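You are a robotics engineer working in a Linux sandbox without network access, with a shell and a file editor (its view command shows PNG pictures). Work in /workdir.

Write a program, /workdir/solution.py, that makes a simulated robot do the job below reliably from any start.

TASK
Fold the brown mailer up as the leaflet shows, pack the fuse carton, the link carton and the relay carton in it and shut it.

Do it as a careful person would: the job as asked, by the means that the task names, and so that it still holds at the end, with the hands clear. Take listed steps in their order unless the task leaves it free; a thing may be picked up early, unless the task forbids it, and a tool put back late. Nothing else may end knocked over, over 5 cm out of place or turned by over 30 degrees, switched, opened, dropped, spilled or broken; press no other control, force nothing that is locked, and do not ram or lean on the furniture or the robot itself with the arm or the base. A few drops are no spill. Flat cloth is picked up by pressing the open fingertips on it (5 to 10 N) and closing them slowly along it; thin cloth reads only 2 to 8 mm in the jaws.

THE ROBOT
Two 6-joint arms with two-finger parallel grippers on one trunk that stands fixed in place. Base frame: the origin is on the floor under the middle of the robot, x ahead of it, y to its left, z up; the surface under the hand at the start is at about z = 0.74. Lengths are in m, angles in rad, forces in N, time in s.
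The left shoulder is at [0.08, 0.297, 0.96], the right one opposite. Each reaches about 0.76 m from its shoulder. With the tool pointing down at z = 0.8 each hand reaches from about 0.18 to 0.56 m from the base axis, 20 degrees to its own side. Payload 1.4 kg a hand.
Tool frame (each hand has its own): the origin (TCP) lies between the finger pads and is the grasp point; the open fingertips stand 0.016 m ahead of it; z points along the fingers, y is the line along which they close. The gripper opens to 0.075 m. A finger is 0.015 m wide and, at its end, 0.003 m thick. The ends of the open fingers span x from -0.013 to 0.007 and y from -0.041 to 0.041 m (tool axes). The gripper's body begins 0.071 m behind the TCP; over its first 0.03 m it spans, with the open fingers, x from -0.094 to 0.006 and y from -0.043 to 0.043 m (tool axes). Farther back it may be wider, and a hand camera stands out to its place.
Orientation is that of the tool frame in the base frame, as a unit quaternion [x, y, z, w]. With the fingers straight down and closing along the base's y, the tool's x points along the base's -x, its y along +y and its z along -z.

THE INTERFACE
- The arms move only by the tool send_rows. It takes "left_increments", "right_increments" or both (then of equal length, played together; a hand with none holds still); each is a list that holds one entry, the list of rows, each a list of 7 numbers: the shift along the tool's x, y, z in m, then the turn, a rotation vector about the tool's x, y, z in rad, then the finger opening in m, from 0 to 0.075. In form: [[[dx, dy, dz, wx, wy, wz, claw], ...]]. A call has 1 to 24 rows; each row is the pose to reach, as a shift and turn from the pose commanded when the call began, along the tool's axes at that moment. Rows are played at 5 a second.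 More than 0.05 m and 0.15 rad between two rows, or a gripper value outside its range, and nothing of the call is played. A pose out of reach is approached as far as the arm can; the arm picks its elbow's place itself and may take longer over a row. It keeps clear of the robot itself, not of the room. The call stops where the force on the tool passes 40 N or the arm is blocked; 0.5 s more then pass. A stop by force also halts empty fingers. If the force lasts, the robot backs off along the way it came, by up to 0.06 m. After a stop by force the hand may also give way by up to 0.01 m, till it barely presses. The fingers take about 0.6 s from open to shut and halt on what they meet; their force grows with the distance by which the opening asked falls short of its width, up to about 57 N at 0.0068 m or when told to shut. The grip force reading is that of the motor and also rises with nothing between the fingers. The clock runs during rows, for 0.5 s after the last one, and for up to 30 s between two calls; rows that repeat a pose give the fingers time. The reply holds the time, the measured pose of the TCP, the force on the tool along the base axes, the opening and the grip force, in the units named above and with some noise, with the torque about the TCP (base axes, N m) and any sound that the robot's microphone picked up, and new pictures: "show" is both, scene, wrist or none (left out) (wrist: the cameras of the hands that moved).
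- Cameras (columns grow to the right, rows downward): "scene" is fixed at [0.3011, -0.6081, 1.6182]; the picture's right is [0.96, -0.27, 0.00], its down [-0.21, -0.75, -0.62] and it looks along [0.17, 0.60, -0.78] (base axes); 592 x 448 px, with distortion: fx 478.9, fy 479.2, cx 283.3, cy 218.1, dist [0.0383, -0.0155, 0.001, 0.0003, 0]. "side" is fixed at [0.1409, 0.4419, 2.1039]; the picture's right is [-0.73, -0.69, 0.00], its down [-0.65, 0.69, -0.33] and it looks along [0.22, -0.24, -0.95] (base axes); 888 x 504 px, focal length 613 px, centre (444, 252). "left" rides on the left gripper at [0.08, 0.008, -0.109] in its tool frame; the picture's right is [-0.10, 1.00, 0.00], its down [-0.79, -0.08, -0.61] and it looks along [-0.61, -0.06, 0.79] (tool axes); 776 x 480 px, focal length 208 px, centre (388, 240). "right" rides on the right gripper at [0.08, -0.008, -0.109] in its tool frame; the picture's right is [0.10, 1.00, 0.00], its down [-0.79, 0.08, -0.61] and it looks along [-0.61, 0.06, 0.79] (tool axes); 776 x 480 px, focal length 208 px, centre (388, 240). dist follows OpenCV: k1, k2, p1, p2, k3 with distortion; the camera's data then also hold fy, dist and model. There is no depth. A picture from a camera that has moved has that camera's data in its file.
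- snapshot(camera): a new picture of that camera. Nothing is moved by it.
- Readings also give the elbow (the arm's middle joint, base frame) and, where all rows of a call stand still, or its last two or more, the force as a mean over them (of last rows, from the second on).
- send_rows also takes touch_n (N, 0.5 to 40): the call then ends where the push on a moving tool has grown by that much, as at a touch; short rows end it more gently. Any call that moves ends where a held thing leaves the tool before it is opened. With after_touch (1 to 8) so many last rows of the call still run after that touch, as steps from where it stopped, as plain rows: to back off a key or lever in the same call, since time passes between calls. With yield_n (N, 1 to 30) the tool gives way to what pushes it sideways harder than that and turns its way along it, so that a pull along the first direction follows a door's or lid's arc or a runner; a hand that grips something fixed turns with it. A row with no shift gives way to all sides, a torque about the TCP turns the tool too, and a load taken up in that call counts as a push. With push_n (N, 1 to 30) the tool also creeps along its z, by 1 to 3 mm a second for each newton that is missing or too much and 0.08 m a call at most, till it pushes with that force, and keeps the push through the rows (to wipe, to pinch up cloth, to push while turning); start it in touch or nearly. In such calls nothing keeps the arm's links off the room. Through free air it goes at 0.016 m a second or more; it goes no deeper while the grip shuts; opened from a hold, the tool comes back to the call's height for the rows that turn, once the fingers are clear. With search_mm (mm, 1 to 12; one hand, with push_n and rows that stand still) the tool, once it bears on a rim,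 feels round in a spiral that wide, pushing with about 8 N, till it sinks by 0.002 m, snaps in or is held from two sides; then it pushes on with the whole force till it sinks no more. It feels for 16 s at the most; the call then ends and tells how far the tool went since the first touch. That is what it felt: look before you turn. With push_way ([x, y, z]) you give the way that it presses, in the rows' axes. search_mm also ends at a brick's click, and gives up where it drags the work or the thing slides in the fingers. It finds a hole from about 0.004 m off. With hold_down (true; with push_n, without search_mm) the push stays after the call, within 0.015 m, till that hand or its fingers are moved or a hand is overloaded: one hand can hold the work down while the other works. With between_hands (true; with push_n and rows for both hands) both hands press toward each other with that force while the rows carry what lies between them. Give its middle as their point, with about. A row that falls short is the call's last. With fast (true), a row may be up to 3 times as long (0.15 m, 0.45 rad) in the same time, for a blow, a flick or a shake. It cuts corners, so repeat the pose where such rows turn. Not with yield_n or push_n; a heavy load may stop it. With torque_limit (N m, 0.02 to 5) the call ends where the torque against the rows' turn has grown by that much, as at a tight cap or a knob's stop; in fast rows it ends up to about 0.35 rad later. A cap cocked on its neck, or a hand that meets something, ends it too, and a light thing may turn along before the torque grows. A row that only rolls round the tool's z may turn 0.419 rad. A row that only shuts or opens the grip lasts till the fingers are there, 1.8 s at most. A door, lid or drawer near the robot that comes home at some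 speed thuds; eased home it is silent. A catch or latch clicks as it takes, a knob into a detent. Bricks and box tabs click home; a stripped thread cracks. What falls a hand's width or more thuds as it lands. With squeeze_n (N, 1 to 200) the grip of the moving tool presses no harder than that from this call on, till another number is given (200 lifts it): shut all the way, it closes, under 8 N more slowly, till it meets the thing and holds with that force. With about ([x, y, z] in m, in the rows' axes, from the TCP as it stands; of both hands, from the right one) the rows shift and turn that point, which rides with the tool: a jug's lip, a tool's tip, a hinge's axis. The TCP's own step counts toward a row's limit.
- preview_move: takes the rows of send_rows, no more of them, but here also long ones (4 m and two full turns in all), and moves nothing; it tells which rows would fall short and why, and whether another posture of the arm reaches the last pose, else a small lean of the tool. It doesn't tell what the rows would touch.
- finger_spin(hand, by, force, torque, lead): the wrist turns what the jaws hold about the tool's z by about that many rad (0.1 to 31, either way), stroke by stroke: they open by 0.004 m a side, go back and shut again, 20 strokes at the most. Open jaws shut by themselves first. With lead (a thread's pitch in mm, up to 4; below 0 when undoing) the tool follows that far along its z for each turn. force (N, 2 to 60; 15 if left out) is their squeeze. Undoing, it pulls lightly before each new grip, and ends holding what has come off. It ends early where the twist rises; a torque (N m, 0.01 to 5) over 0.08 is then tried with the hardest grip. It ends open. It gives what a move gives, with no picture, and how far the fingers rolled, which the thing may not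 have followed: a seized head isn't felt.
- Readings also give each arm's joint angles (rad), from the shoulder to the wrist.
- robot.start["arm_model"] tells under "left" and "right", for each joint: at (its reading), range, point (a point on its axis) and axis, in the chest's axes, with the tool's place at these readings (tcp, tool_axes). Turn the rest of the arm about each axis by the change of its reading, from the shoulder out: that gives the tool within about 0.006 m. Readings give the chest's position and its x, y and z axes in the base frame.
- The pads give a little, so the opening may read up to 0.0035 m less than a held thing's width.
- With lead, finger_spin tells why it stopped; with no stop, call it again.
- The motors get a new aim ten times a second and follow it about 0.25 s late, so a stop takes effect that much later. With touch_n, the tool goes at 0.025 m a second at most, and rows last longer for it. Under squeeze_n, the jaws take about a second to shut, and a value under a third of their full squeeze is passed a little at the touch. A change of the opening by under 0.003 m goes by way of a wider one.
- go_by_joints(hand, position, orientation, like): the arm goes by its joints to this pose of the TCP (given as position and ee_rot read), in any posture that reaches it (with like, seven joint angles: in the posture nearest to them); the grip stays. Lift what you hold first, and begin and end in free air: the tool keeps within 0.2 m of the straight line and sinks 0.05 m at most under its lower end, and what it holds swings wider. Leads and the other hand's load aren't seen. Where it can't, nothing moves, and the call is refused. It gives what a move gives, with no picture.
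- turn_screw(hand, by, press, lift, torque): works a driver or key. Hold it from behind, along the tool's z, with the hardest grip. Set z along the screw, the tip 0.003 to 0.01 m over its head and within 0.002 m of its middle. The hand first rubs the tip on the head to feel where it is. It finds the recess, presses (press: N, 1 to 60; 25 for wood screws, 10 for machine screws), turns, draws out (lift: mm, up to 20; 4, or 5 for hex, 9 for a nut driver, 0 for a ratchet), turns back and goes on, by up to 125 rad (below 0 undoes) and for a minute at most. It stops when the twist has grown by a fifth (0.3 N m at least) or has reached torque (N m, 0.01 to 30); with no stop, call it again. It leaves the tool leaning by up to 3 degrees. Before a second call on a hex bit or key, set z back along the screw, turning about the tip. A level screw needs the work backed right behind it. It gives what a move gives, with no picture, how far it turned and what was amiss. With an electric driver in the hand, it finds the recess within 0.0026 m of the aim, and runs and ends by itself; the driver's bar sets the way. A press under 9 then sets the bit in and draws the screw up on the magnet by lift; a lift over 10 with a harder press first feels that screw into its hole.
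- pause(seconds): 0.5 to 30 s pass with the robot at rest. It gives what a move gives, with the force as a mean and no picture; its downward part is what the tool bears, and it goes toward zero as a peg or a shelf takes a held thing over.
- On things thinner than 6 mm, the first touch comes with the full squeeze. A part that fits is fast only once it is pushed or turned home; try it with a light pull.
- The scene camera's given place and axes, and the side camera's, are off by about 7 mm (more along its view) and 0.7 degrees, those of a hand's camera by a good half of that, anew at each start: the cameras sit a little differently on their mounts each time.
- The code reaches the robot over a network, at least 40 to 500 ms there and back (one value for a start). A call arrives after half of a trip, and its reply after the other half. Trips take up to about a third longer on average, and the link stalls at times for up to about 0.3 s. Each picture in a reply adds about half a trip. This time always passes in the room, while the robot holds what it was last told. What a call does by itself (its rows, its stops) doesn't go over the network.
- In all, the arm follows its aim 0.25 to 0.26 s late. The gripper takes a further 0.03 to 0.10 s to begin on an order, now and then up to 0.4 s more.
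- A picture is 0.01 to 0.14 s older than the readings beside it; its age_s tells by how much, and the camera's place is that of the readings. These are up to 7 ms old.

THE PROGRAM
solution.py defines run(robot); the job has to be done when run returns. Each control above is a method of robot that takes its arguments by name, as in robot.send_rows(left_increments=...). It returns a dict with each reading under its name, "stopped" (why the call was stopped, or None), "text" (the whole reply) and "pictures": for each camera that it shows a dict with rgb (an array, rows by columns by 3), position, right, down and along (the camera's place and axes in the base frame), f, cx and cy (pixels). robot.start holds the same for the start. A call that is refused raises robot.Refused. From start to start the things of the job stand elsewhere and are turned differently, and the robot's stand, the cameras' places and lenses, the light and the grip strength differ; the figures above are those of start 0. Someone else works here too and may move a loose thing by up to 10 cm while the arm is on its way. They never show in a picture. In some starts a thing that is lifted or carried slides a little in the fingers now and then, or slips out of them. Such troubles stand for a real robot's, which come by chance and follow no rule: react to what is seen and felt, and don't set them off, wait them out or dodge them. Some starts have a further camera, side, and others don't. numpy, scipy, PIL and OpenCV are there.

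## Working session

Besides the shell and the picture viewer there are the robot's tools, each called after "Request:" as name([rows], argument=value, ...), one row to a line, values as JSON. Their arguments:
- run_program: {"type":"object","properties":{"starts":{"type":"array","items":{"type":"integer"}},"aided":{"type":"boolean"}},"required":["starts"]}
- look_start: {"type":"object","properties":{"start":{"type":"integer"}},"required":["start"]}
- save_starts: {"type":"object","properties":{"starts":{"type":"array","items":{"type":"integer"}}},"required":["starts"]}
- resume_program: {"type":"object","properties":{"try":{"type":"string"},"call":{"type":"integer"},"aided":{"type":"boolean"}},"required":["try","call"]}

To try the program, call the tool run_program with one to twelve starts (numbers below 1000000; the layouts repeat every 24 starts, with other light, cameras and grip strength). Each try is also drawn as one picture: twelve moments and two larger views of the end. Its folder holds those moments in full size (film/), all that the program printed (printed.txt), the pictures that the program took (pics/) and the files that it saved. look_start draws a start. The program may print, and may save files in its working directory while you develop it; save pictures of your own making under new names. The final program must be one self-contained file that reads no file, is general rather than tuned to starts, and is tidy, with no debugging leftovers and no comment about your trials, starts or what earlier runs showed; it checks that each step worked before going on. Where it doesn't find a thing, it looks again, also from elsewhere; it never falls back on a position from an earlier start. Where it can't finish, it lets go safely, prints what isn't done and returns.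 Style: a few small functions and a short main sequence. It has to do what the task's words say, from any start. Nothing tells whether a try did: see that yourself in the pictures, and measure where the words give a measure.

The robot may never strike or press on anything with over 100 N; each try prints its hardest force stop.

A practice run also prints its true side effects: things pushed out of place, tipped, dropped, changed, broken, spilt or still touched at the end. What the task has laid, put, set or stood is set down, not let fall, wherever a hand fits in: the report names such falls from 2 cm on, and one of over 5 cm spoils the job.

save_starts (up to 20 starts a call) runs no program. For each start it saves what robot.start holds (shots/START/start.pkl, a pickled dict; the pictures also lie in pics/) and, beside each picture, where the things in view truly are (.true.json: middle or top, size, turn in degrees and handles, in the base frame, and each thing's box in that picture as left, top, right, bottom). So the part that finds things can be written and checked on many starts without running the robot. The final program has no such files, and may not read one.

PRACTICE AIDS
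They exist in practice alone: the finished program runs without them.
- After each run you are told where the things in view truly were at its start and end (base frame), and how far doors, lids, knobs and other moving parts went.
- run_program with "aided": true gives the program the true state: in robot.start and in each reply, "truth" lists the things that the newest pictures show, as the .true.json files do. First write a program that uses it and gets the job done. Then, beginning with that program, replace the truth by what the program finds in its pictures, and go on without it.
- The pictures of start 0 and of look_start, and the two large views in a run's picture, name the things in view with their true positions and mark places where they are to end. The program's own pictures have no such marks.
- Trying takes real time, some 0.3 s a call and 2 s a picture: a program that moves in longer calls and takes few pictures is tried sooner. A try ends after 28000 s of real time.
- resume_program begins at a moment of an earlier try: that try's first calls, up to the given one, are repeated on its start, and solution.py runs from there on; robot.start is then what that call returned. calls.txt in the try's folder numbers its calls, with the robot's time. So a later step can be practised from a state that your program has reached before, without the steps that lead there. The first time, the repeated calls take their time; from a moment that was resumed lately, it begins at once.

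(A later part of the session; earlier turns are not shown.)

```bash
cd /workdir && cat src/25_view.py src/40_see.py src/60_pack.py src/70_shut.py src/90_main.py
```

```text
def edge_samples():
    """Points along the edges of all panels: the panel's number, the point, and the way the edge runs."""
    samples = []
    for number, (*_, outline) in enumerate(PANELS.values()):
        for start, way in zip(outline, np.roll(outline, -1, 0) - outline):
            count = max(1, int(norm(way) / 5))
            samples += [(number, [*(start + way * (i + 0.5) / count), 0], [*(way / norm(way)), 0]) for i in range(count)]
    return [np.array(column) for column in zip(*samples)]


EDGES = edge_samples()
SLABS = [np.array([(x, y, z) for x, y in outline for z in (0, CARD)]) for *_, outline in PANELS.values()]


def camera_pose(picture):
    axes = np.transpose([picture["right"], picture["down"], picture["along"]])
    return pose(1000 * np.array(picture["position"]), Rotation.from_matrix(axes).as_matrix())


class View:
    """A picture, its colours, and the pose of its camera."""

    def __init__(self, picture, eye):
        self.eye = eye
        self.focal = np.array([picture["f"], picture.get("fy", picture["f"])])
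        self.centre = np.array([picture["cx"], picture["cy"]])
        self.distortion = np.array(picture.get("dist", np.zeros(5)), float)
        rgb = cv2.GaussianBlur(np.float32(picture["rgb"]), (0, 0), 0.6)
        self.hsv = cv2.cvtColor(rgb, cv2.COLOR_RGB2HSV)
        self.tint = (rgb[..., 0] - rgb[..., 1]) / (rgb.sum(2) + 20)
        self.table = (self.tint < -0.06) & self.coloured(170, 25, 0.15) & (self.hsv[..., 2] > 45)
        self.card = (self.tint > 0.035) & self.coloured(31, 12, 0.22) | (self.hsv[..., 2] < 100) & self.coloured(52, 18, 0.27)
        self.cover = np.float32(self.card) - self.table

    def coloured(self, hue, spread, saturation):
        return (abs((self.hsv[..., 0] - hue + 180) % 360 - 180) < spread) & (self.hsv[..., 1] > saturation) & (self.hsv[..., 2] > 25)

    def project(self, points, frames=np.eye(4)):
        """Pixels of points that are given in one frame, or each in its own."""
        frames = inv(self.eye) @ frames
        points = np.einsum("...ij,...j->...i", frames[..., :3, :3], points) + frames[..., :3, 3]
        flat = points[..., :2] / np.maximum(points[..., 2:], 10)
        k1, k2, p1, p2, k3 = self.distortion
        square = np.minimum((flat ** 2).sum(-1, keepdims=True), 1.5)
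        scale = 1 + square * (k1 + square * (k2 + square * k3)) + 2 * flat @ [[p2], [p1]]
        return self.centre + self.focal * (flat * scale + square * [p2, p1])

    def ground(self, pixels, height=0):
        """Where the rays through pixels come down to a height over the table."""
        flat = cv2.undistortPoints(((pixels - self.centre) / self.focal).reshape(-1, 1, 2), np.eye(3), self.distortion)
        rays = np.c_[flat[:, 0], np.ones(len(flat))] @ self.eye[:3, :3].T
        return self.eye[:3, 3] + rays * (TABLE + height - self.eye[2, 3]) / np.minimum(rays[:, 2:], -0.01)

    def silhouette(self, frames):
        mask = np.zeros(self.tint.shape, np.uint8)
        counts = [len(slab) for slab in SLABS]
        pixels = np.int32(16 * self.project(np.concatenate(SLABS), np.repeat(frames, counts, 0)))
        for corners in np.split(pixels, np.cumsum(counts[:-1])):
            cv2.fillConvexPoly(mask, cv2.convexHull(corners), 1, shift=4)
        return mask

    def overlap(self, frames):
        """How much more card than table the picture shows where the panels would be."""
        mask = self.silhouette(frames)
        return cv2.mean(self.cover, mask)[0] * cv2.countNonZero(mask)

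    def match(self, frames, reach):
        """Pair the panels' outline with nearby borders of card and table. Gives the misses as a function of frames."""
        panel, points, along = [np.concatenate([column, column]) for column in EDGES]
        low, high, ahead = [self.project(points + shift, frames[panel]) for shift in (0, CARD * Z, along)]
        normal = (ahead - low)[:, ::-1] * np.repeat([[1, -1], [-1, 1]], len(panel) // 2, 0)
        normal /= norm(normal, axis=1, keepdims=True) + 1e-9
        points = points + np.outer(((high - low) * normal).sum(1) > 0, CARD * Z)
        pixels = self.project(points, frames[panel])
        free = map_coordinates(self.silhouette(frames), (pixels + 2.5 * normal).T[::-1], order=0, cval=1) == 0
        panel, points, pixels, normal = panel[free], points[free], pixels[free], normal[free]

        steps = np.arange(-reach - 2.5, reach + 2.6, 0.5)
        line, cover = [map_coordinates(image, (pixels + steps[:, None, None] * normal).T[::-1], order=1)
                       for image in (self.tint, self.cover)]
        drop = (line[:, 4:-6] - line[:, 6:-4]) * (cover[:, :-10] - cover[:, 10:] > 1.5)
        best, found = drop.argmax(1), drop.max(1) > 0.01
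        ramp = np.take_along_axis(line, best[:, None] + np.arange(11), 1)[found]
        border = steps[best[found]] + (((ramp - ramp[:, -1:]) / (ramp[:, :1] - ramp[:, -1:])).clip(0, 1).sum(1) - 0.5) / 2
        return lambda frames: ((self.project(points[found], frames[panel[found]]) - pixels[found]) * normal[found]).sum(1) - border


def fit_edges(views, arrange, spread, reaches):
    """The numbers, likely within spread, for which the panels that arrange gives fit the borders in the views."""
    numbers, unit = np.zeros(len(spread)), np.eye(len(spread))
    for reach in reaches:
        frames = arrange(numbers * spread)
        matches = [view.match(frames, reach) for view in views]

        def misses(numbers):
            frames = arrange(numbers * spread)
            return np.concatenate([match(frames) for match in matches])

        miss, change = misses(numbers), 0 * numbers
        slopes = np.array([misses(numbers + 1e-3 * way) - miss for way in unit]) / 1e-3
        for tolerance in np.geomspace(reach, reach / 5, 6):
            weighed = slopes * 0.2 / (1 + ((miss + change @ slopes) / tolerance) ** 2)
            change = -np.linalg.solve(weighed @ slopes.T + unit, weighed @ miss + numbers)
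        numbers += change
    miss = misses(numbers)
    trace("fit", len(miss), np.median(abs(miss)).round(2), numbers.round(1) if len(numbers) == 18 else "")
    if len(miss) < 40 or np.median(abs(miss)) > 1.2:
        raise Trouble("the mailer's outline is not found in the pictures")


def climb(merit, numbers, steps):
    """Change one number after another, by ever smaller steps, as long as the merit grows."""
    numbers, best = np.array(numbers, float), merit(numbers)
    for scale in (4, 2, 1):
        before = None
        while best != before:
            before = best
            for change in np.r_[np.diag(steps), -np.diag(steps)] * scale:
                if (value := merit(numbers + change)) > best:
                    numbers, best = numbers + change, value
    return numbers


class Mailer:
    """Where the mailer is and how far each of its panels is folded, as last seen."""

    def __init__(self, cell):
        self.cell, self.pose, self.angles = cell, None, dict.fromkeys(PANELS, 0)
        self.loose, self.free, self.holder = [], [], None

    def numbers(self):
        return np.r_[self.pose[:2, 3], heading_of(self.pose), [self.angles[name] for name in self.free]]

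    def arrange(self, numbers):
        self.pose = lying(*numbers[:3])
        self.angles.update(zip(self.free, numbers[3:]))
        return self.pose @ np.array([frame for name, frame in panel_frames(self.angles).items() if name])

    def merit(self, views):
        def overlap(numbers):
            frames = self.arrange(numbers)
            return sum(view.overlap(frames) for view in views)
        return overlap

    def find(self, views):
        """Search the whole table."""
        borders = [view.card & (cv2.dilate(np.uint8(view.table), np.ones((7, 7))) > 0) for view in views]
        places = [place for view, border in zip(views, borders) if border.any()
                  for place in view.ground(np.argwhere(border)[::5, ::-1]) if norm(place[:2]) < 750]
        require(places, "no card is seen on the table")
        self.free, merit = [], self.merit(views)
        starts = [(*(np.median(places, 0) - turn(Z, heading) @ MIDDLE)[:2], heading) for heading in range(0, 360, 30)]
        self.arrange(max((climb(merit, start, [8, 8, 3]) for start in starts + [self.numbers()]), key=merit))
        for name in self.loose:
            self.free = [name]
            self.arrange(max([self.numbers()] + [[*self.numbers()[:3], angle] for angle in range(0, 91, 10)], key=merit))

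    def fit(self, views):
        def likely(numbers):
            return merit(numbers) - 3 * abs(numbers - start).sum() - norm((numbers - start)[3:]) ** 2 / 3

        count, merit = len(self.free), self.merit(views)
        start = best = self.numbers()
        for steps in [1, 1, 0.4], [5, 5, 2]:
            best = climb(likely, best, steps + count * [2])
        fit_edges(views, lambda change: self.arrange(best + change), np.array([20, 20, 10] + count * [4]), [8, 5, 3])

    def search(self):
        views = self.cell.views()
        self.find(views)
        self.free = list(self.loose)
        self.fit(views)

    def look(self, *cameras, expect=()):
        """Measure the mailer anew. expect: the angles toward which panels have just been folded."""
        views, expect = self.cell.views(*cameras), dict(expect)
        self.free = [name for name in PANELS if name in expect or name in self.loose]
        before, merit = self.numbers(), self.merit(views)
        self.angles.update(expect)
        way = self.numbers() - before
        self.arrange(before + way * max(np.linspace(0, 1, 7), key=lambda share: merit(before + share * way) + 150 * share))
        self.fit(views)


def calibrate(cell, mailer, scene, shots):
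    """Learn from pictures of the flat blank how the arms are misread and how the cameras sit."""
    start, eye, mounts = mailer.numbers(), cell.scene, {hand: hand.mount for hand in cell.hands.values()}

    def arrange(numbers):
        cell.scene = scene.eye = eye @ nudge(numbers[3:9])
        for (hand, mount), own in zip(mounts.items(), numbers[9:].reshape(2, 3, 6)):
            shoulder = pose(hand.chain.points[0])
            hand.bias, hand.mount, hand.base = own[0], mount @ nudge(own[1]), shoulder @ nudge(own[2]) @ inv(shoulder)
        for view, hand, joints in shots:
            view.eye = hand.true(joints) @ hand.mount
        return mailer.arrange(start + numbers[:3])

    arm = np.r_[0.01, 0.01, 0.01, 0.05, 0.03, 0.03, np.repeat([4, 0.007, 15, 0.02], 3)]
    fit_edges([scene] + [view for view, *_ in shots], arrange,
              np.r_[40, 40, 8, np.repeat([10, 0.012], 3), arm, arm], [40, 30, 20, 12, 6, 3, 3])


Carton = namedtuple("Carton", "name size colour place")
CARTONS = [Carton("fuse carton", (85, 34, 28), (358, 16, 0.5), (-48, 6)),
           Carton("link carton", (75, 40, 24), (50, 9, 0.58), (45, 6)),
           Carton("relay carton", (50, 36, 30), (218, 16, 0.5), (-3, 6))]
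CORNERS = np.array([(x, y, z) for x in (-0.5, 0.5) for y in (-0.5, 0.5) for z in (0, 1)])
COMPASS = np.array([turn(Z, angle)[:2, 0] for angle in range(0, 360, 15)]).T


def spot_carton(view, carton):
    """The poses at which a carton would look like a patch of its colour in a view, each with its miss in mm."""
    sides, label = view.coloured(*carton.colour), (view.cover == 0) & (view.hsv[..., 2] > 125)
    mask = cv2.morphologyEx(np.uint8(sides | label), cv2.MORPH_CLOSE, np.ones((5, 5)))
    patches = cv2.connectedComponents(cv2.morphologyEx(mask, cv2.MORPH_OPEN, np.ones((3, 3))))[1]
    found = []
    for patch in np.flatnonzero(np.bincount(patches[sides & (patches > 0)]) > 20):
        pixels = np.argwhere(patches == patch)[:, ::-1]
        extent, middle = (pixels @ COMPASS).max(0) + 0.5, view.ground(pixels.mean(0), carton.size[2] / 2)[0]
        if norm(middle[:2]) < 950 and middle[0] > 150:
            fit = min((least_squares(lambda numbers: (view.project(CORNERS * carton.size, lying(*numbers)) @ COMPASS).max(0) - extent,
                                     [*middle[:2], heading], max_nfev=15) for heading in (5, 65, 125)), key=lambda fit: fit.cost)
            miss = np.sqrt(np.mean(fit.fun ** 2))
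            if miss < 0.8 + 0.04 * np.ptp(pixels, axis=0).mean():
                found.append(((miss + 0.5) * norm(middle - view.eye[:3, 3]) / view.focal[0], lying(*fit.x)))
    return found


def locate(views, carton):
    """The pose of a carton according to the view that shows it best, or None."""
    return min([spot for view in views for spot in spot_carton(view, carton)], key=lambda spot: spot[0], default=(0, None))[1]


def shows(view, carton, frame):
    """Whether a view has a carton's colour where that carton should be."""
    mask = np.zeros(view.tint.shape, np.uint8)
    cv2.fillConvexPoly(mask, cv2.convexHull(np.int32(view.project(CORNERS * carton.size, frame))), 1)
    trace("shows", np.sum(view.coloured(*carton.colour) & (mask > 0)) / max(1, mask.sum()))
    return np.sum(view.coloured(*carton.colour) & (mask > 0)) > 0.04 * mask.sum()


SHELF = [(530, 385), (470, 462), (440, 395)]


def seek(cell, *cartons):
    """Look for cartons, from other places too, and give their poses."""
    views = []
    for out in (370, 520, 240):
        rest(cell, out=out)
        views += cell.views()
        frames = [locate(views, carton) for carton in cartons]
        if all(frame is not None for frame in frames):
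            return frames
    raise Trouble("a carton is not found")


def carton_grip(carton, skew=0, lean=0, tilt=32):
    """The open fingers at both long sides of a carton, in its own axes."""
    _, width, height = carton.size
    return touch((height - 15) * Z, turn(Z, skew) @ turn(X, lean) @ pointing(0, tilt), 16 * Z, min(75, width + 24 + abs(skew) / 2))


def choose_grip(hand, frame, grips):
    ends = sorted([frame, frame @ hinge(Z, Z, 180)], key=lambda end: end[:3, 0] @ hand.step.pose[:3, 0])
    for grip, end in product(grips, ends):
        if hand.reaches(*[shifted(moved(end, grip), shift) for shift in (0 * Z, 70 * Z)]):
            return end, grip
    raise Trouble("the carton is out of reach")


def pick(cell, carton, frame, grips):
    """Lift a carton with the first of the grips that is in reach. Gives the hand and that grip."""
    hand = cell.left if frame[1, 3] > 0 else cell.right
    frame, grip = choose_grip(hand, frame, grips)
    for _ in range(3):
        cell.swing({hand: shifted(moved(frame, grip), 70 * Z)})
        frame = locate(cell.views(hand.name), carton)
        require(frame is not None, f"the {carton.name} is no longer there")
        frame, grip = choose_grip(hand, frame, grips)
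        above = shifted(moved(frame, grip), 70 * Z)
        if row_count(hand.step, above, 50) < 3:
            break
    cell.move({hand: [above, moved(frame, grip)]}, speed=60)
    grip = grip._replace(gap=0)
    hand.berth = moved(frame, grip)
    cell.move({hand: [hand.berth]}, settle=4, squeeze_n=25)
    cell.move({hand: [shifted(hand.berth, 40 * Z)]}, speed=60)
    note(f"picked {carton.name}", hand.name)
    require(abs(hand.opening - carton.size[1]) < 12, f"the {carton.name} is not in the fingers")
    return hand, grip


def set_down(cell, hand, step, height, clear):
    cell.move({hand: [shifted(step, height * Z), shifted(step, 8 * Z)]})
    cell.move({hand: [step._replace(push=np.r_[-2 * Z, 0, 0, 0])]}, speed=20)
    note(" down")
    step, hand.berth = step._replace(gap=min(75, hand.opening + clear)), None
    cell.move({hand: [step, step, step, shifted(step, 85 * Z)]}, speed=60)


def park(cell, carton):
    """Set a carton aside, clear of the blank and of the hands' ways, and turned as it is to be packed."""
    frame, *others = seek(cell, carton, *[other for other in CARTONS if other != carton])
    turns = sorted(product((0, 12, -12, 25, -25), (0, 8, -8, 16, -16, 25, -25), (10, 0, 20, 30, 40)),
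                   key=lambda turns: abs(turns[0]) + 1.5 * abs(turns[1]))
    hand, grip = pick(cell, carton, frame, [carton_grip(carton, *each) for each in turns])
    spot = max([(x, -hand.side * y) for x, y in SHELF], key=lambda spot: min(90, *[norm(other[:2, 3] - spot) for other in others]))
    set_down(cell, hand, moved(lying(*spot, 90 - heading_of(grip.pose @ hinge(Z, Z, 90))), grip), 40, 20)


def pack(mailer, carton):
    cell, place = mailer.cell, pose([*carton.place, CARD], turn(Z, 90))
    release(mailer)
    hand, grip = pick(cell, carton, *seek(cell, carton), [carton_grip(carton)])
    beside = moved(mailer.pose @ pose([230 * hand.side, 0, 40], turn(Z, 90)), grip)
    cell.move({hand: [beside]})
    mailer.look("scene", hand.name)
    cell.move({hand: [shifted(beside, 42 * Z)]})
    set_down(cell, hand, moved(mailer.pose @ place, grip), 79, 7)
    note("packed", hand.name)
    require(shows(*cell.views(hand.name), carton, mailer.pose @ place), f"the {carton.name} is not seen in the mailer")
    cell.move({hand: [shifted(beside, 60 * Z)._replace(gap=60)]})


def fold_wing(worker):
    """One finger leads the wing round, the other stays behind the lid, till they pinch it almost flat."""
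    _, crease, axis, _ = PANELS["wing", 1]
    angles = worker.mailer.angles

    def astride(angle, clear=5, behind=18):
        lid = panel_frames(angles)["lid"]
        tip = carry(lid @ hinge(crease, axis, angle), (136, 192, -clear))
        gap = np.clip(carry(lid, (0, 192, -behind))[1] - tip[1], 1, 75)
        return touch(tip, turn(X, 9 - angle / 13) @ pointing(180, 60), (0, gap / 2, 16), gap)

    hold_front(worker.other)
    worker.approach(shifted(astride(0, 30), [70, -15, 50]))
    worker.move(shifted(astride(0, 30), 40 * X), astride(0, 30))
    work_crease(worker, [astride(angle) for angle in arc(0, 160)] + [astride(163, 0, 0)], 8, speed=50)
    worker.move(*[astride(angle) for angle in arc(160, 75)], speed=50)
    worker.shift([50, -65, 20])
    worker.look({("wing", worker.side): 95})
    require(angles["wing", worker.side] > 75, "the wing has sprung back")


def fold_tuck(worker):
    """Crease the tuck flap, with the lid leant back to suit the wrist."""
    steps = [tuck_grip({"back": 88, "lid": lid, "tuck": tuck}, force=2) for lid, tuck in np.linspace((0, 12), (-30, 108), 14)]
    hold_front(worker.other)
    pinch_tuck(worker)
    worker.move(*steps, speed=70)
    note(" tuck bent")
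    worker.check_pinch()
    worker.move(tuck_grip({"back": 88, "lid": -15, "tuck": 84}), tuck_grip({"back": 88, "tuck": 58}), speed=70)
    let_go(worker, 40, 60)
    worker.mailer.angles.update(lid=-6, tuck=58)


def shut(worker):
    """Draw the lid forward, take its corner between the fingers so that the tuck flap curls in, and press it home."""
    angles = worker.mailer.angles

    def astride(lid, depth, nod, tilt, gap, back, down):
        """The far finger's tip on the lid, so deep behind the tuck flap's crease, pushing back and down."""
        spot = carry(panel_frames({"back": 90, "lid": lid})["lid"], (15, 236.2 - depth, 0))
        return touch(spot, turn(X, nod) @ pointing(180, tilt), (6, -gap / 2, 16), gap, back * Y - down * Z)

    def lead(*stages):
        for pair in zip(stages, stages[1:]):
            worker.move(*[astride(*stage) for stage in np.linspace(*pair, 6)[1:]], speed=40)
            note(f" lead {pair[1][:3]}")

    start = angles["lid"] + 1.5 * (angles["back"] - 90) - 16, 12, 8, 46, 1, 0, 0
    release(worker.mailer)
    press(worker.other, np.array([101, -25, 66]), leaning(62, 20), 0, 16)
    note(" holds")
    worker.approach(shifted(astride(*start), [130, 0, 25]))
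    worker.move(shifted(astride(*start), 25 * Z), astride(*start), speed=60)
    lead(start, (47, 12, -5, 48, 1, 0, 0), (48, 14, -5, 48, 52, 0, 0), (50, 26, 19, 46, 50, 1, 1.5), (53, 36, 28, 39, 42, 2, 2.5),
         (71, 37, 44, 29, 42, 2.5, 2), (82, 36, 20, 27, 38, 1, 2), (87, 34, 0, 25, 38, 0, 2), (90, 34, -3, 25, 38, 0, 8))
    note("pressed", worker.hand.name)
    worker.cell.pause(20)
    for each in worker, worker.other:
        each.shift(20 * Z, [70, -20, 90], speed=60)
    rest(worker.cell)
    worker.mailer.look(expect={"back": 90, "lid": 90, "tuck": 90})
    note("shut")
    require(angles["lid"] > 72, "the lid has come up again")


def withdraw(cell, hand):
    """Put back a carton that the hand carries, let go of anything else, and back out of the work."""
    if hand.berth and hand.opening > 15:
        cell.move({hand: [shifted(hand.step, (hand.berth.pose[2, 3] + 79 - hand.step.pose[2, 3]) * Z)]})
        set_down(cell, hand, hand.berth, 79, 20)
    here, hand.berth = Step(hand.step.pose, min(75, hand.opening + 20)), None
    if here.pose[2, 3] < 940 or here.pose[0, 3] > 340:
        out = shifted(here, -60 * here.pose[:3, 2])
        for step in here, out, shifted(out, [0, -40 * hand.side, max(0, 870 - out.pose[2, 3])]):
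            cell.move({hand: [step]}, speed=60, settle=1, squeeze_n=200)


def attempt(mailer, work, *arguments):
    """Do a piece of work; where it goes wrong, back off, look for the mailer and begin again."""
    cell = mailer.cell
    for number in range(4):
        try:
            if number and work is not survey:
                mailer.search()
            return work(*arguments)
        except (Trouble, cell.robot.Refused) as trouble:
            print(f"{work.__name__}: {trouble}")
        mailer.holder = None
        for hand, move in product(cell.hands.values(), (withdraw, rest)):
            with suppress(Trouble, cell.robot.Refused):
                move(cell, hand)
    raise Trouble(f"{work.__name__} keeps going wrong")


def fold_up(mailer, do):
    do(survey, mailer)
    for carton in CARTONS:
        do(park, mailer.cell, carton)
    side = 1 if abs(heading_of(mailer.pose)) < 90 else -1
    first, second = Worker(mailer, side), Worker(mailer, -side)
    do(line_up, mailer, side)
    do(raise_front, mailer, side)
    do(raise_back, mailer, -side)
    do(face_robot, second)
    for worker, name in product((first, second), ("back ear", "front ear")):
        do(fold_ear, worker, name)
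    for worker in second, first:
        do(roll_side, worker)


def fill(mailer, do):
    for carton in CARTONS:
        do(pack, mailer, carton)


def close(mailer, do):
    left, right = Worker(mailer, -1), Worker(mailer, 1)
    do(fold_wing, right)
    do(fold_wing, left)
    do(fold_tuck, left)
    do(shut, left)


def run(robot):
    mailer = Mailer(Cell(robot))
    stages = {"folding the mailer up": fold_up, "packing the cartons": fill, "shutting the mailer": close}
    for done, stage in enumerate(stages.values()):
        try:
            stage(mailer, partial(attempt, mailer))
        except Trouble as trouble:
            print(f"Stopped, as {trouble}. Not done: {', '.join(list(stages)[done:])}.")
            return
    print("The mailer is folded, packed and shut.")
```

```bash
cd /workdir; cat b.sh f.sh; ls exp t; cat t/rec.py t/show.py t/sub.py
```

```text
#!/bin/bash
cd /workdir; cat src/*.py "$@" > solution.py; python3 -m py_compile solution.py; date
#!/bin/bash
# f.sh "exp files" fake-args...
cd /workdir; ./b.sh exp/dev.py $1 >/dev/null; shift; python3 t/fake.py "$@" | grep -v '^[a-z_]*: '; cut -c1-170 /tmp/fake/log.txt | grep -v "^ *$" | tail -${N:-45}
exp:
50_fold_049.py
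70_shut_one.py
70_shut_two.py
cal.py
dev.py
e.py
e2.py
e_back.py
e_walls.py
f0.py
f1.py
f2.py
f3.py
fine.py
p.py
q.py
src_060
src_062

t:
CAL.pkl
bench.py
bench2.py
cal.pkl
cal.py
cal2.py
cal3.py
cal4.py
chk.py
con.sh
fake.py
fing.py
fv.py
geo.py
ghost.py
k.py
lib.py
lk.py
mk.py
odd.py
ov.py
ov2.py
rch.py
rec.py
s1.py
s2.py
s3.py
show.py
sub.py
u.py
import sys,pickle,glob,numpy as np
np.set_printoptions(precision=1,suppress=True,linewidth=200)
R=pickle.load(open(glob.glob(f'/workdir/runs/{sys.argv[1]}/rec.pkl')[0],'rb')); a,b=int(sys.argv[2]),int(sys.argv[3]); A0={}
nm=lambda n:n if isinstance(n,str) else n[0].replace(' ear','E')+'LR'[n[1]>0]
for e in R:
    ch={n:v for n,v in e['A'].items() if abs(v-A0.get(n,0))>.9}; A0.update(ch)
    if a<=e['n']<=b and e['call']!='snapshot':
        r=e['r']; print(e['n'],e['call'][:5],round(r['clock']),*[f"{h[0]}{np.round(1000*np.array(r[h+'_position'])).astype(int)} F{np.round(r[h+'_ft_force']).astype(int)} g{1000*r[h+'_finger_gap']:.1f}/{r[h+'_gripper_force']:.0f}" for h in('left','right') if h+'_position' in r],e['M'],' '.join(f'{nm(k)}={v:.0f}' for k,v in ch.items()))
        if len(sys.argv)>4 and e['n']==b: print(r['text'][:int(sys.argv[4])])
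import sys,glob,os; sys.path.insert(0,'/workdir/t')
from u import *
# show.py run pattern cols scale [x0 y0 x1 y1]
d=sorted(glob.glob('/workdir/runs/*'+('' if sys.argv[1]=='-' else sys.argv[1])))[-1]
fs=[f for p in sys.argv[2].split(',') for f in sorted(glob.glob(f'{d}/pics/{p}.png'))]
print(d,len(fs))
if os.path.exists('/workdir/v/a.jpg'): os.remove('/workdir/v/a.jpg')
mont(fs,'/workdir/v/a.jpg',int(sys.argv[3]),float(sys.argv[4]),[int(a) for a in sys.argv[5:9]])
def sub(f,a,b,n=1):
    f='/workdir/'+f; s=open(f).read(); assert a in s,(f,a); open(f,'w').write(s.replace(a,b) if n==0 else s.replace(a,b,n))

def between(f,a,b,new):
    f='/workdir/'+f; s=open(f).read(); i=s.index(a); j=s.index(b,i) if b else len(s); open(f,'w').write(s[:i]+new+s[j:])
```

```bash
cd /workdir && cat runs/062_start9/log.txt | cut -c1-170 | head -260
```

```text
0 == survey  0s
57 calibrated (3339, np.float64(0.32)) [506.5  -0.7 155. ] (512, -4, 155, 0) [ 2.6  0.6 -1.4] [-0.3  1.   1.3]
57 == park  fuse carton 83s
62    locate fuse  3 (562, 260, 754, -122, 0) [ 5.  8. -4.]
62    locate link  3 (574, -313, 752, 36, 0) [4. 0. 1.]
62    locate relay 3 (390, 201, 755, 35, 0) [-2.  4.  1.]
65    locate fuse  1 (562, 260, 754, -122, 0) [4. 1. 0.]
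70 101s picked fuse carton l e[0 0 -3] F[2 0 -2] g33.7 (512, -4, 155, 0) 
72 106s down l e[2 -1 0] F[0 0 1] g33.7  
73 == park  link carton 109s
78    locate link  3 (574, -313, 752, 36, 0) [4. 1. 1.]
78    locate fuse  3 (531, 383, 754, 179, 0) [ 5. -2.  1.]
78    locate relay 3 (390, 201, 755, 35, 0) [-2.  3.  1.]
81    locate link  1 (574, -313, 752, 36, 0) [ 2.  2. -0.]
86 126s picked link carton r e[1 0 -2] F[0 0 -3] g40.0  
88 130s down r e[2 0 0] F[-2 -1 3] g40.0  
89 == park  relay carton 133s
94    locate relay 3 (390, 201, 755, 35, 0) [-2.  4.  1.]
94    locate fuse  3 (531, 383, 754, 179, 0) [ 5. -2.  1.]
94    locate link  3 (530, -387, 752, 0, 0) [ 5. -1.  1.]
97    locate relay 1 (390, 201, 755, 35, 0) [ 1. -0.  1.]
102 149s picked relay carton l e[2 0 -1] F[3 1 0] g35.1  
104 155s down l e[1 1 1] F[1 1 5] g35.1  
105 == line_up  -1 158s
109    look 458 0.71 [-3. -0. -1.]   
113 174s drag 11 aimed [423.  34.] 154 l e[0 1 -1] F[0 0 -2] g0.0 (449, 22, 155, 0) 
117    look 430 0.4 [-1.  1. -0.]   
122 190s drag 12 aimed [399.  39.] -177 l e[1 -1 -2] F[-5 0 -2] g0.0 (416, 32, 169, 0) 
126    look 427 0.47 [-0.  0.  0.]   
130 203s drag 12 aimed [402.  38.] -179 l e[-1 -1 -2] F[-2 0 -1] g0.0 (412, 32, 172, 0) 
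134    look 384 0.37 [-1.  1. -0.]   
138 215s drag 12 aimed [403.  38.] -179 l e[1 -1 -2] F[3 -1 0] g0.0 (410, 33, 173, 0) 
142    look 384 0.49 [-1.  1.  0.]   
143 == raise_front  -1 222s
147    look 278 0.2 [-1. -0.  0.]   
150 231s span press 17 l e[3 -4 -1] F[3 -3 18] g70.0  
152 234s span closed l e[4 -4 -2] F[5 -2 23] g64.3 (410, 33, 174, 0) 
154 238s span 52 inside 7 g -22.3 l e[3  3 -10] F[-3 3 11] g40.4  front=12
159    look 289 0.26 [-2.  1. -0.]   
163    look 290 0.29 [-2. -0. -0.]   
166 254s span press 16 l e[2 -4 -1] F[2 -3 19] g68.3 (407, 39, 174, 0) 
168 257s span closed l e[2 -3 -2] F[2 0 20] g61.8  
170 261s span 40 inside 7 g -4.0 l e[1 -1 -1] F[1 -1 15] g57.7  front=56
176    look 297 0.26 [-2.  1. -0.]   
180 277s scoop l e[1 1 2] F[-1 -1 1] g2.6 (407, 37, 174, 0) front=37
184 343s over l e[-2 3 1] F[0 1 6] g2.4 (410, 35, 174, 0) outerR=-2 frontER=-6 front=139 frontEL=-6
187 352s left l e[0 1 0] F[-2 2 -1] g25.6 (415, -56, -180, 0) frontER=-1 front=83 frontEL=-1
192    look 471 0.59 [-0.  1.  0.]   
192 == raise_back  1 356s
196    look 296 0.31 [ 1. -1.  1.] front+3  
199 368s span press 20 r e[4 3 -2] F[1 2 14] g63.5  
201 371s span closed r e[5 3 -3] F[3 4 25] g61.8  
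203 375s span 52 inside 8 g -4.9 r e[3 1 -3] F[1 3 14] g52.2 (415, -55, -180, 0) tuck=54
209    look 293 0.4 [-1. -2.  0.] front+4 tuck-4  
213 391s scoop r e[1 -1 1] F[0 1 1] g2.0 (413, -51, -179, 0) tuck=36
218 406s 98 r e[1 3 -2] F[5 2 5] g2.1 (415, -52, -178, 0) lid=7 tuck=-21 back=92
224 478s over r e[-1 2 2] F[0 -1 4] g2.1 (418, -52, -179, 0) backER=-3 tuck=-30 back=136
226 485s left r e[0 0 0] F[-1 -1 -3] g26.0 (418, -54, -180, 0) backER=-1 lid=0 tuck=-5 back=78 backEL=-1
231    look 476 0.39 [-1.  0. -0.]   
231 == face_robot 1 489s
235    look 318 0.3 [-0.  1.  0.]   
238 500s hold front r e[0 1 -1] F[3 1 12] g2.5  back=78 front=90
245    look 612 0.4 [2. 1. 0.]   
245 == fold_ear -1 back ear 509s
249    look 367 0.35 [ 2. -0.  0.] front-3  
254 546s over l e[0 0 -1] F[-2 -1 1] g0.0 (427, -1, -91, 0) back=70 outerR=0 backEL=145
259    look 433 0.45 [1. 0. 0.]   
259 == fold_ear -1 front ear 554s
264    look 546 0.39 [ 3. -1.  0.]   
269 594s over l e[-2 0 -1] F[0 2 -1] g0.0  backEL=87 frontEL=155
274    look 427 0.37 [ 3. -0.  0.] tuck-3 frontEL-5  
274 == fold_ear 1 back ear 601s
275 605s left r e[1 -1 -1] F[-1 0 -2] g25.2  front=83 frontEL=93
280    look 320 0.31 [ 1. -1.  1.]   
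283 618s hold front l e[-1 0 -1] F[1 2 11] g2.7 (427, -2, -91, 0) front=90
287    look 324 0.35 [ 1. -1.  1.]   
292 654s over r e[0 0 1] F[2 0 1] g0.0 (427, -2, -90, 0) backER=144
297    look 397 0.46 [ 2. -0.  0.]   
297 == fold_ear 1 front ear 661s
302    look 515 0.5 [ 1. -4.  0.]   
307 700s over r e[2 -1 -1] F[0 1 -1] g0.0  backER=86 frontER=157
312    look 347 0.28 [ 1. -0. -0.] frontER-6  
312 == roll_side 1 708s
316    look 355 0.24 [ 2.  4. -0.]   
318 717s lifted l e[-1 0 -3] F[2 3 -1] g2.7 (429, -5, -91, 13) frontER=94 front=77 outerL=2
321 722s down l e[-2 -1 -3] F[0 0 17] g2.7 (430, -4, -90, 0) outerR=8 rimR=4 innerR=4 front=90 outerL=1
322 728s under r e[1 -2 -2] F[1 2 0] g0.0  backER=87 outerR=85 rimR=6 innerR=6
325    look 384 0.32 [-2.  1. -0.]   
328 737s astride 195 r e[1 4 2] F[3 3 2] g50.9 (430, -3, -90, 0) backER=96 outerR=90 rimR=44 innerR=63 frontER=96
329 740s left l e[-2 -1 -1] F[1 0 -1] g26.7 (430, -2, -90, 0) frontER=94 front=83
334    look 460 0.44 [ 2. -1. -0.] front+3  
337 757s upright l e[-1 -1 -2] F[-2 -2 4] g2.0 (430, 0, -90, 0) backER=90 lid=2 tuck=4 back=88 outerR=89 rimR=47 innerR=60
338 759s astride 232 r e[-3 4 4] F[1 -3 3] g39.4  outerR=90 rimR=69 innerR=72
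339 760s astride 248 r e[-2 1 1] F[1 -1 -1] g23.5 (428, 0, -90, 1) outerR=89 rimR=73 innerR=88 frontER=89
340 762s astride 260 r e[-3 1 1] F[2 -3 1] g18.9 (427, 0, -90, 0) rimR=72 innerR=95
341 763s astride 270 r e[-2 1 0] F[-2 2 -2] g9.0 (427, -1, -90, 0) back=87 outerR=90 rimR=70 innerR=110
343 766s light r e[-1 2 0] F[0 0 0] g9.2  
344 768s slid r e[-1 4 5] F[0 -1 10] g9.3  rimR=71 innerR=109
346 772s light r e[0 -3 0] F[-1 1 -2] g8.7 (422, -2, -90, 3) lid=3 tuck=6 back=88 rimR=75 innerR=105
347 774s slid r e[1 -3 9] F[1 -7 26] g8.8 (423, -3, -90, 0) lid=2 back=86
349 777s light r e[0 -1 -1] F[0 0 0] g9.4 (422, -2, -90, 0) 
350 779s slid r e[0 2 5] F[1 -4 11] g9.4 (423, -2, -90, 0) 
351 782s off r e[0 0 -2] F[-3 2 -2] g18.3  
353 785s p10 r e[1 -2 -2] F[1 -2 7] g0.2  rimR=78 innerR=102
  # 354 {'heard': 'click, click'} 
355 787s p17 r e[2 -2 -3] F[1 -1 15] g0.2  rimR=80 innerR=99
357 793s left l e[0 0 -2] F[0 -1 -2] g40.0 (422, -2, -90, 0) tuck=0
362    look 708 0.44 [-1.  0. -0.]   
362 == roll_side -1 798s
366    look 337 0.45 [-0. -2. -0.]   
369 811s hold front r e[1 0 -1] F[1 -4 11] g2.7 (419, -2, -90, 0) lid=1 front=89
373    look 367 0.66 [ 1.  4. -1.]   
375 818s lifted r e[2 -1 -2] F[-2 3 -2] g2.5 (420, -5, -91, 7) front=84
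378 823s down r e[2 -1 -1] F[3 1 20] g2.5 (423, -4, -91, 0) front=90 outerL=5 rimL=4 innerL=3
379 829s under l e[-1 -1 -2] F[-2 -2 -1] g0.0  backEL=89 outerL=84 rimL=6 innerL=6
382    look 310 0.4 [-1. -0. -1.] outerL+5  
385 837s astride 195 l e[0 3 3] F[-2 -3 3] g51.3  backEL=90 outerL=90 rimL=90 innerL=10
386 840s astride 232 l e[2 4 3] F[0 3 1] g39.3  rimL=99 innerL=42
387 842s astride 248 l e[1 3 1] F[1 4 -2] g23.0 (423, -4, -91, 1) frontEL=92 outerL=89 rimL=98 innerL=62
388 844s astride 260 l e[5 3 0] F[-2 -1 0] g20.7  frontEL=90 rimL=96 innerL=66
389 845s astride 270 l e[7 3 0] F[-4 -1 -3] g19.9 (423, -3, -91, 1) rimL=94 innerL=69
391 848s light l e[7 3 0] F[-3 0 -1] g19.8  rimL=90 innerL=74
392 850s slid l e[6 6 7] F[-2 -6 15] g22.2 (423, -3, -91, 0) 
  # 393 {'stopped in row 3 (left hand)': 'the held thing left the tool; the commanded pose is now the measured one'} stopped in row 3 (left hand): the held thing left the
395 855s light l e[1 0 0] F[2 1 -1] g13.3 (422, -2, -91, 1) rimR=80 front=91 rimL=71 innerL=102
396 857s slid l e[1 3 4] F[0 -1 5] g13.3 (422, -2, -91, 0) front=90 innerL=106
398 860s light l e[0 0 0] F[0 0 0] g10.7  rimL=69 innerL=109
  # 399 {'heard': 'click, click'} 
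399 863s slid l e[0 2 3] F[-2 -4 6] g9.0 (423, -2, -91, 0) rimL=80 innerL=100
400 865s off l e[-1 0 -2] F[-2 -3 1] g17.7  innerL=99
402 868s p10 l e[-1 -2 -2] F[-2 -3 10] g0.0  
404 870s p17 l e[-1 -2 -3] F[-1 0 17] g0.0  rimL=86 innerL=94
410    look 498 0.64 [ 3. -0.  0.]   
410 == pack  fuse carton 877s
411 882s left r e[3 0 -2] F[-2 3 -2] g25.6  
417    locate fuse  3 (531, 383, 754, 179, 0) [ 5. -3.  2.]
420    locate fuse  1 (531, 383, 754, 179, 0) [ 4. -2. -0.]
425 900s picked fuse carton l e[0 -2 -2] F[0 0 -2] g33.7  
429    look 255 0.77 [1. 1. 0.]   
432 912s down l e[-3 -4 -2] F[1 1 1] g33.7  
435 916s packed l e[0 -1 -2] F[1 0 -1] g40.3 (422, -2, -91, 0) 
   shows 0.12193175014967073
438 == pack  link carton 921s
443    locate link  3 (530, -387, 752, 0, 0) [5. 0. 2.]
446    locate link  1 (530, -387, 752, 0, 0) [ 3.  1. -0.]
451 937s picked link carton r e[2 -4 0] F[1 0 -3] g39.6  
455    look 304 0.32 [-1.  2.  0.]   
458 949s down r e[3 -2 0] F[1 -6 14] g39.6  
461 952s packed r e[1 -2 -3] F[3 -2 0] g46.2  
   shows 0.18833044482957828
464 == pack  relay carton 958s
469    locate relay 3 (473, 459, 755, 0, 0) None
474    locate relay 6 (473, 459, 755, 0, 0) [ 5. -4.  1.]
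477    locate relay 1 (473, 459, 755, 0, 0) [ 4. -1. -1.]
482 978s picked relay carton l e[0 0 0] F[0 0 -1] g35.0  
486    look 270 0.67 [ 1.  1. -0.]   
489 991s down l e[-1 -5 -1] F[0 1 1] g35.0  
492 994s packed l e[1 -1 -1] F[0 0 -2] g42.0  
   shows 0.2118595279217041
495 == fold_wing 1 1000s
499    look 313 0.68 [1. 1. 1.] lid+7  
502 1011s hold front l e[-2 -2 -2] F[-3 -4 10] g2.4 (421, -2, -91, 0) innerR=100
506    look 527 0.4 [-0. -0.  0.]   
511 1036s over r e[3 -3 -4] F[1 2 1] g15.9 (422, -1, -91, 0) wingR=163 lid=-2 tuck=-4
516    look 306 0.39 [ 1. -1.  1.] lid+8  
516 == fold_wing -1 1044s
517 1048s left l e[-1 -2 0] F[2 4 0] g26.5  wingR=96 lid=-2 back=89
522    look 395 0.83 [-1. -1.  0.] lid+3  
525 1061s hold front r e[4 -2 -3] F[2 -2 10] g2.5 (418, -2, -91, 0) 
529    look 325 0.5 [-2. -2. -1.] lid+3  
534 1086s over l e[-2 -1 -2] F[-1 1 0] g15.8  tuck=-2 rimR=79 wingL=162
539    look 350 0.75 [ 4. -3. -1.]   
539 == fold_tuck -1 1094s
543    look 358 0.78 [ 2. -3.  0.]   
546 1105s upright l e[1 -1 -3] F[-1 -1 2] g2.0  lid=3 tuck=3 back=88 wingL=97
547 1108s tuck bent l e[2 -1 4] F[0 -2 5] g2.0  lid=-20 tuck=103 back=84
549 1113s left l e[1 0 0] F[3 3 0] g39.9  lid=8 tuck=52
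549 == shut -1 1113s
550 1116s left r e[2 -1 -3] F[-1 1 -2] g26.5  lid=1
554 1126s holds r e[21 -14 -19] F[0 0 2] g0.0  
558    look 284 0.54 [ 5. -1. -1.] lid-3  
560 1139s lead (47, 12, -5) l e[0 5 0] F[-1 3 1] g0.1 (359, -6, -79, 0) lid=6 tuck=51 back=91
561 1141s lead (48, 14, -5) l e[0 0 0] F[1 3 0] g51.5 (326, -8, -78, 13) lid=2
562 1143s lead (50, 26, 19) l e[-2 -1 -2] F[1 3 1] g50.9 (325, -8, -78, 20) 
  # 563 {'heard': 'thud, thud, thud'} 
563 1145s lead (53, 36, 28) l e[-4 0 -4] F[-1 -3 0] g41.4 (200, -83, -100, 113) 
564 1146s lead (71, 37, 44) l e[-4 0 -2] F[0 0 1] g41.4 (192, -82, -100, 110) 
565 1149s lead (82, 36, 20) l e[-2 -1 -1] F[-2 -1 0] g38.1  
566 1151s lead (87, 34, 0) l e[-2 -3 -2] F[-2 -3 1] g38.1  
567 1153s lead (90, 34, -3) l e[-7 -7 -8] F[-2 -4 1] g38.1  
569 1153s pressed l e[-7 -7 -8] F[-2 -4 1] g38.1  
577    look 0 nan [-196.  679.   10.] lid+88 tuck+39 BAD the mailer's outline is not found in the pictures
578 1187s shut l e[1 0 1] F[-1 1 1] g60.3 (192, -81, -100, 110) 
!! 578 shut: the lid has come up again
584    look 13 1.1 [ 467.   83. -125.] lid+87 BAD the mailer's outline is not found in the pictures
  # 585 {'right hand out of reach, approached as far as the arm can': "row 9 (row 9: the arm would meet the robot's body; short by 0.02 m and 0.07 rad)"} 
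!! 585 shut: out of reach
  # 589 {'right hand out of reach, approached as far as the arm can': "row 4 (row 4: the arm would meet the robot's body; short by 0.011 m and 0.0 rad)"} 
594    look 11 0.86 [ 464.   82. -128.]  BAD the mailer's outline is not found in the pictures
  # 595 {'right hand out of reach, approached as far as the arm can': "row 9 (row 9: the arm would meet the robot's body; short by 0.02 m and 0.087 rad)"} 
!! 595 shut: out of reach
  # 599 {'right hand out of reach, approached as far as the arm can': "row 4 (row 4: the arm would meet the robot's body; short by 0.012 m and 0.0 rad)"} 
  # 600 {'right hand out of reach, approached as far as the arm can': "row 1 (row 1: the arm would meet the robot's body; short by 0.027 m and 0.087 rad)"} 
604    look 14 1.1 [ 460.   79. -129.]  BAD the mailer's outline is not found in the pictures
  # 605 {'stopped in row 2 (right hand)': "the arm was blocked (arm near the robot's body); the commanded pose is now the measured one"} stopped in row 2 (right hand): th
!! 605 shut: stopped in row 2 (right hand): the arm was blocked (arm near the robot's body); the commanded pose is now the measured one
!! 607 Stopped, as shut keeps going wrong. Not done: shutting the mailer.
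END 607 1228s real 2098s (192, -81, -100, 110) {'fuse carton': (344, -123, 21, -100, 166), 'link carton': (303, -179, 37, 159, 93), 'relay carton': (414, -190, 25, -38, 9
```

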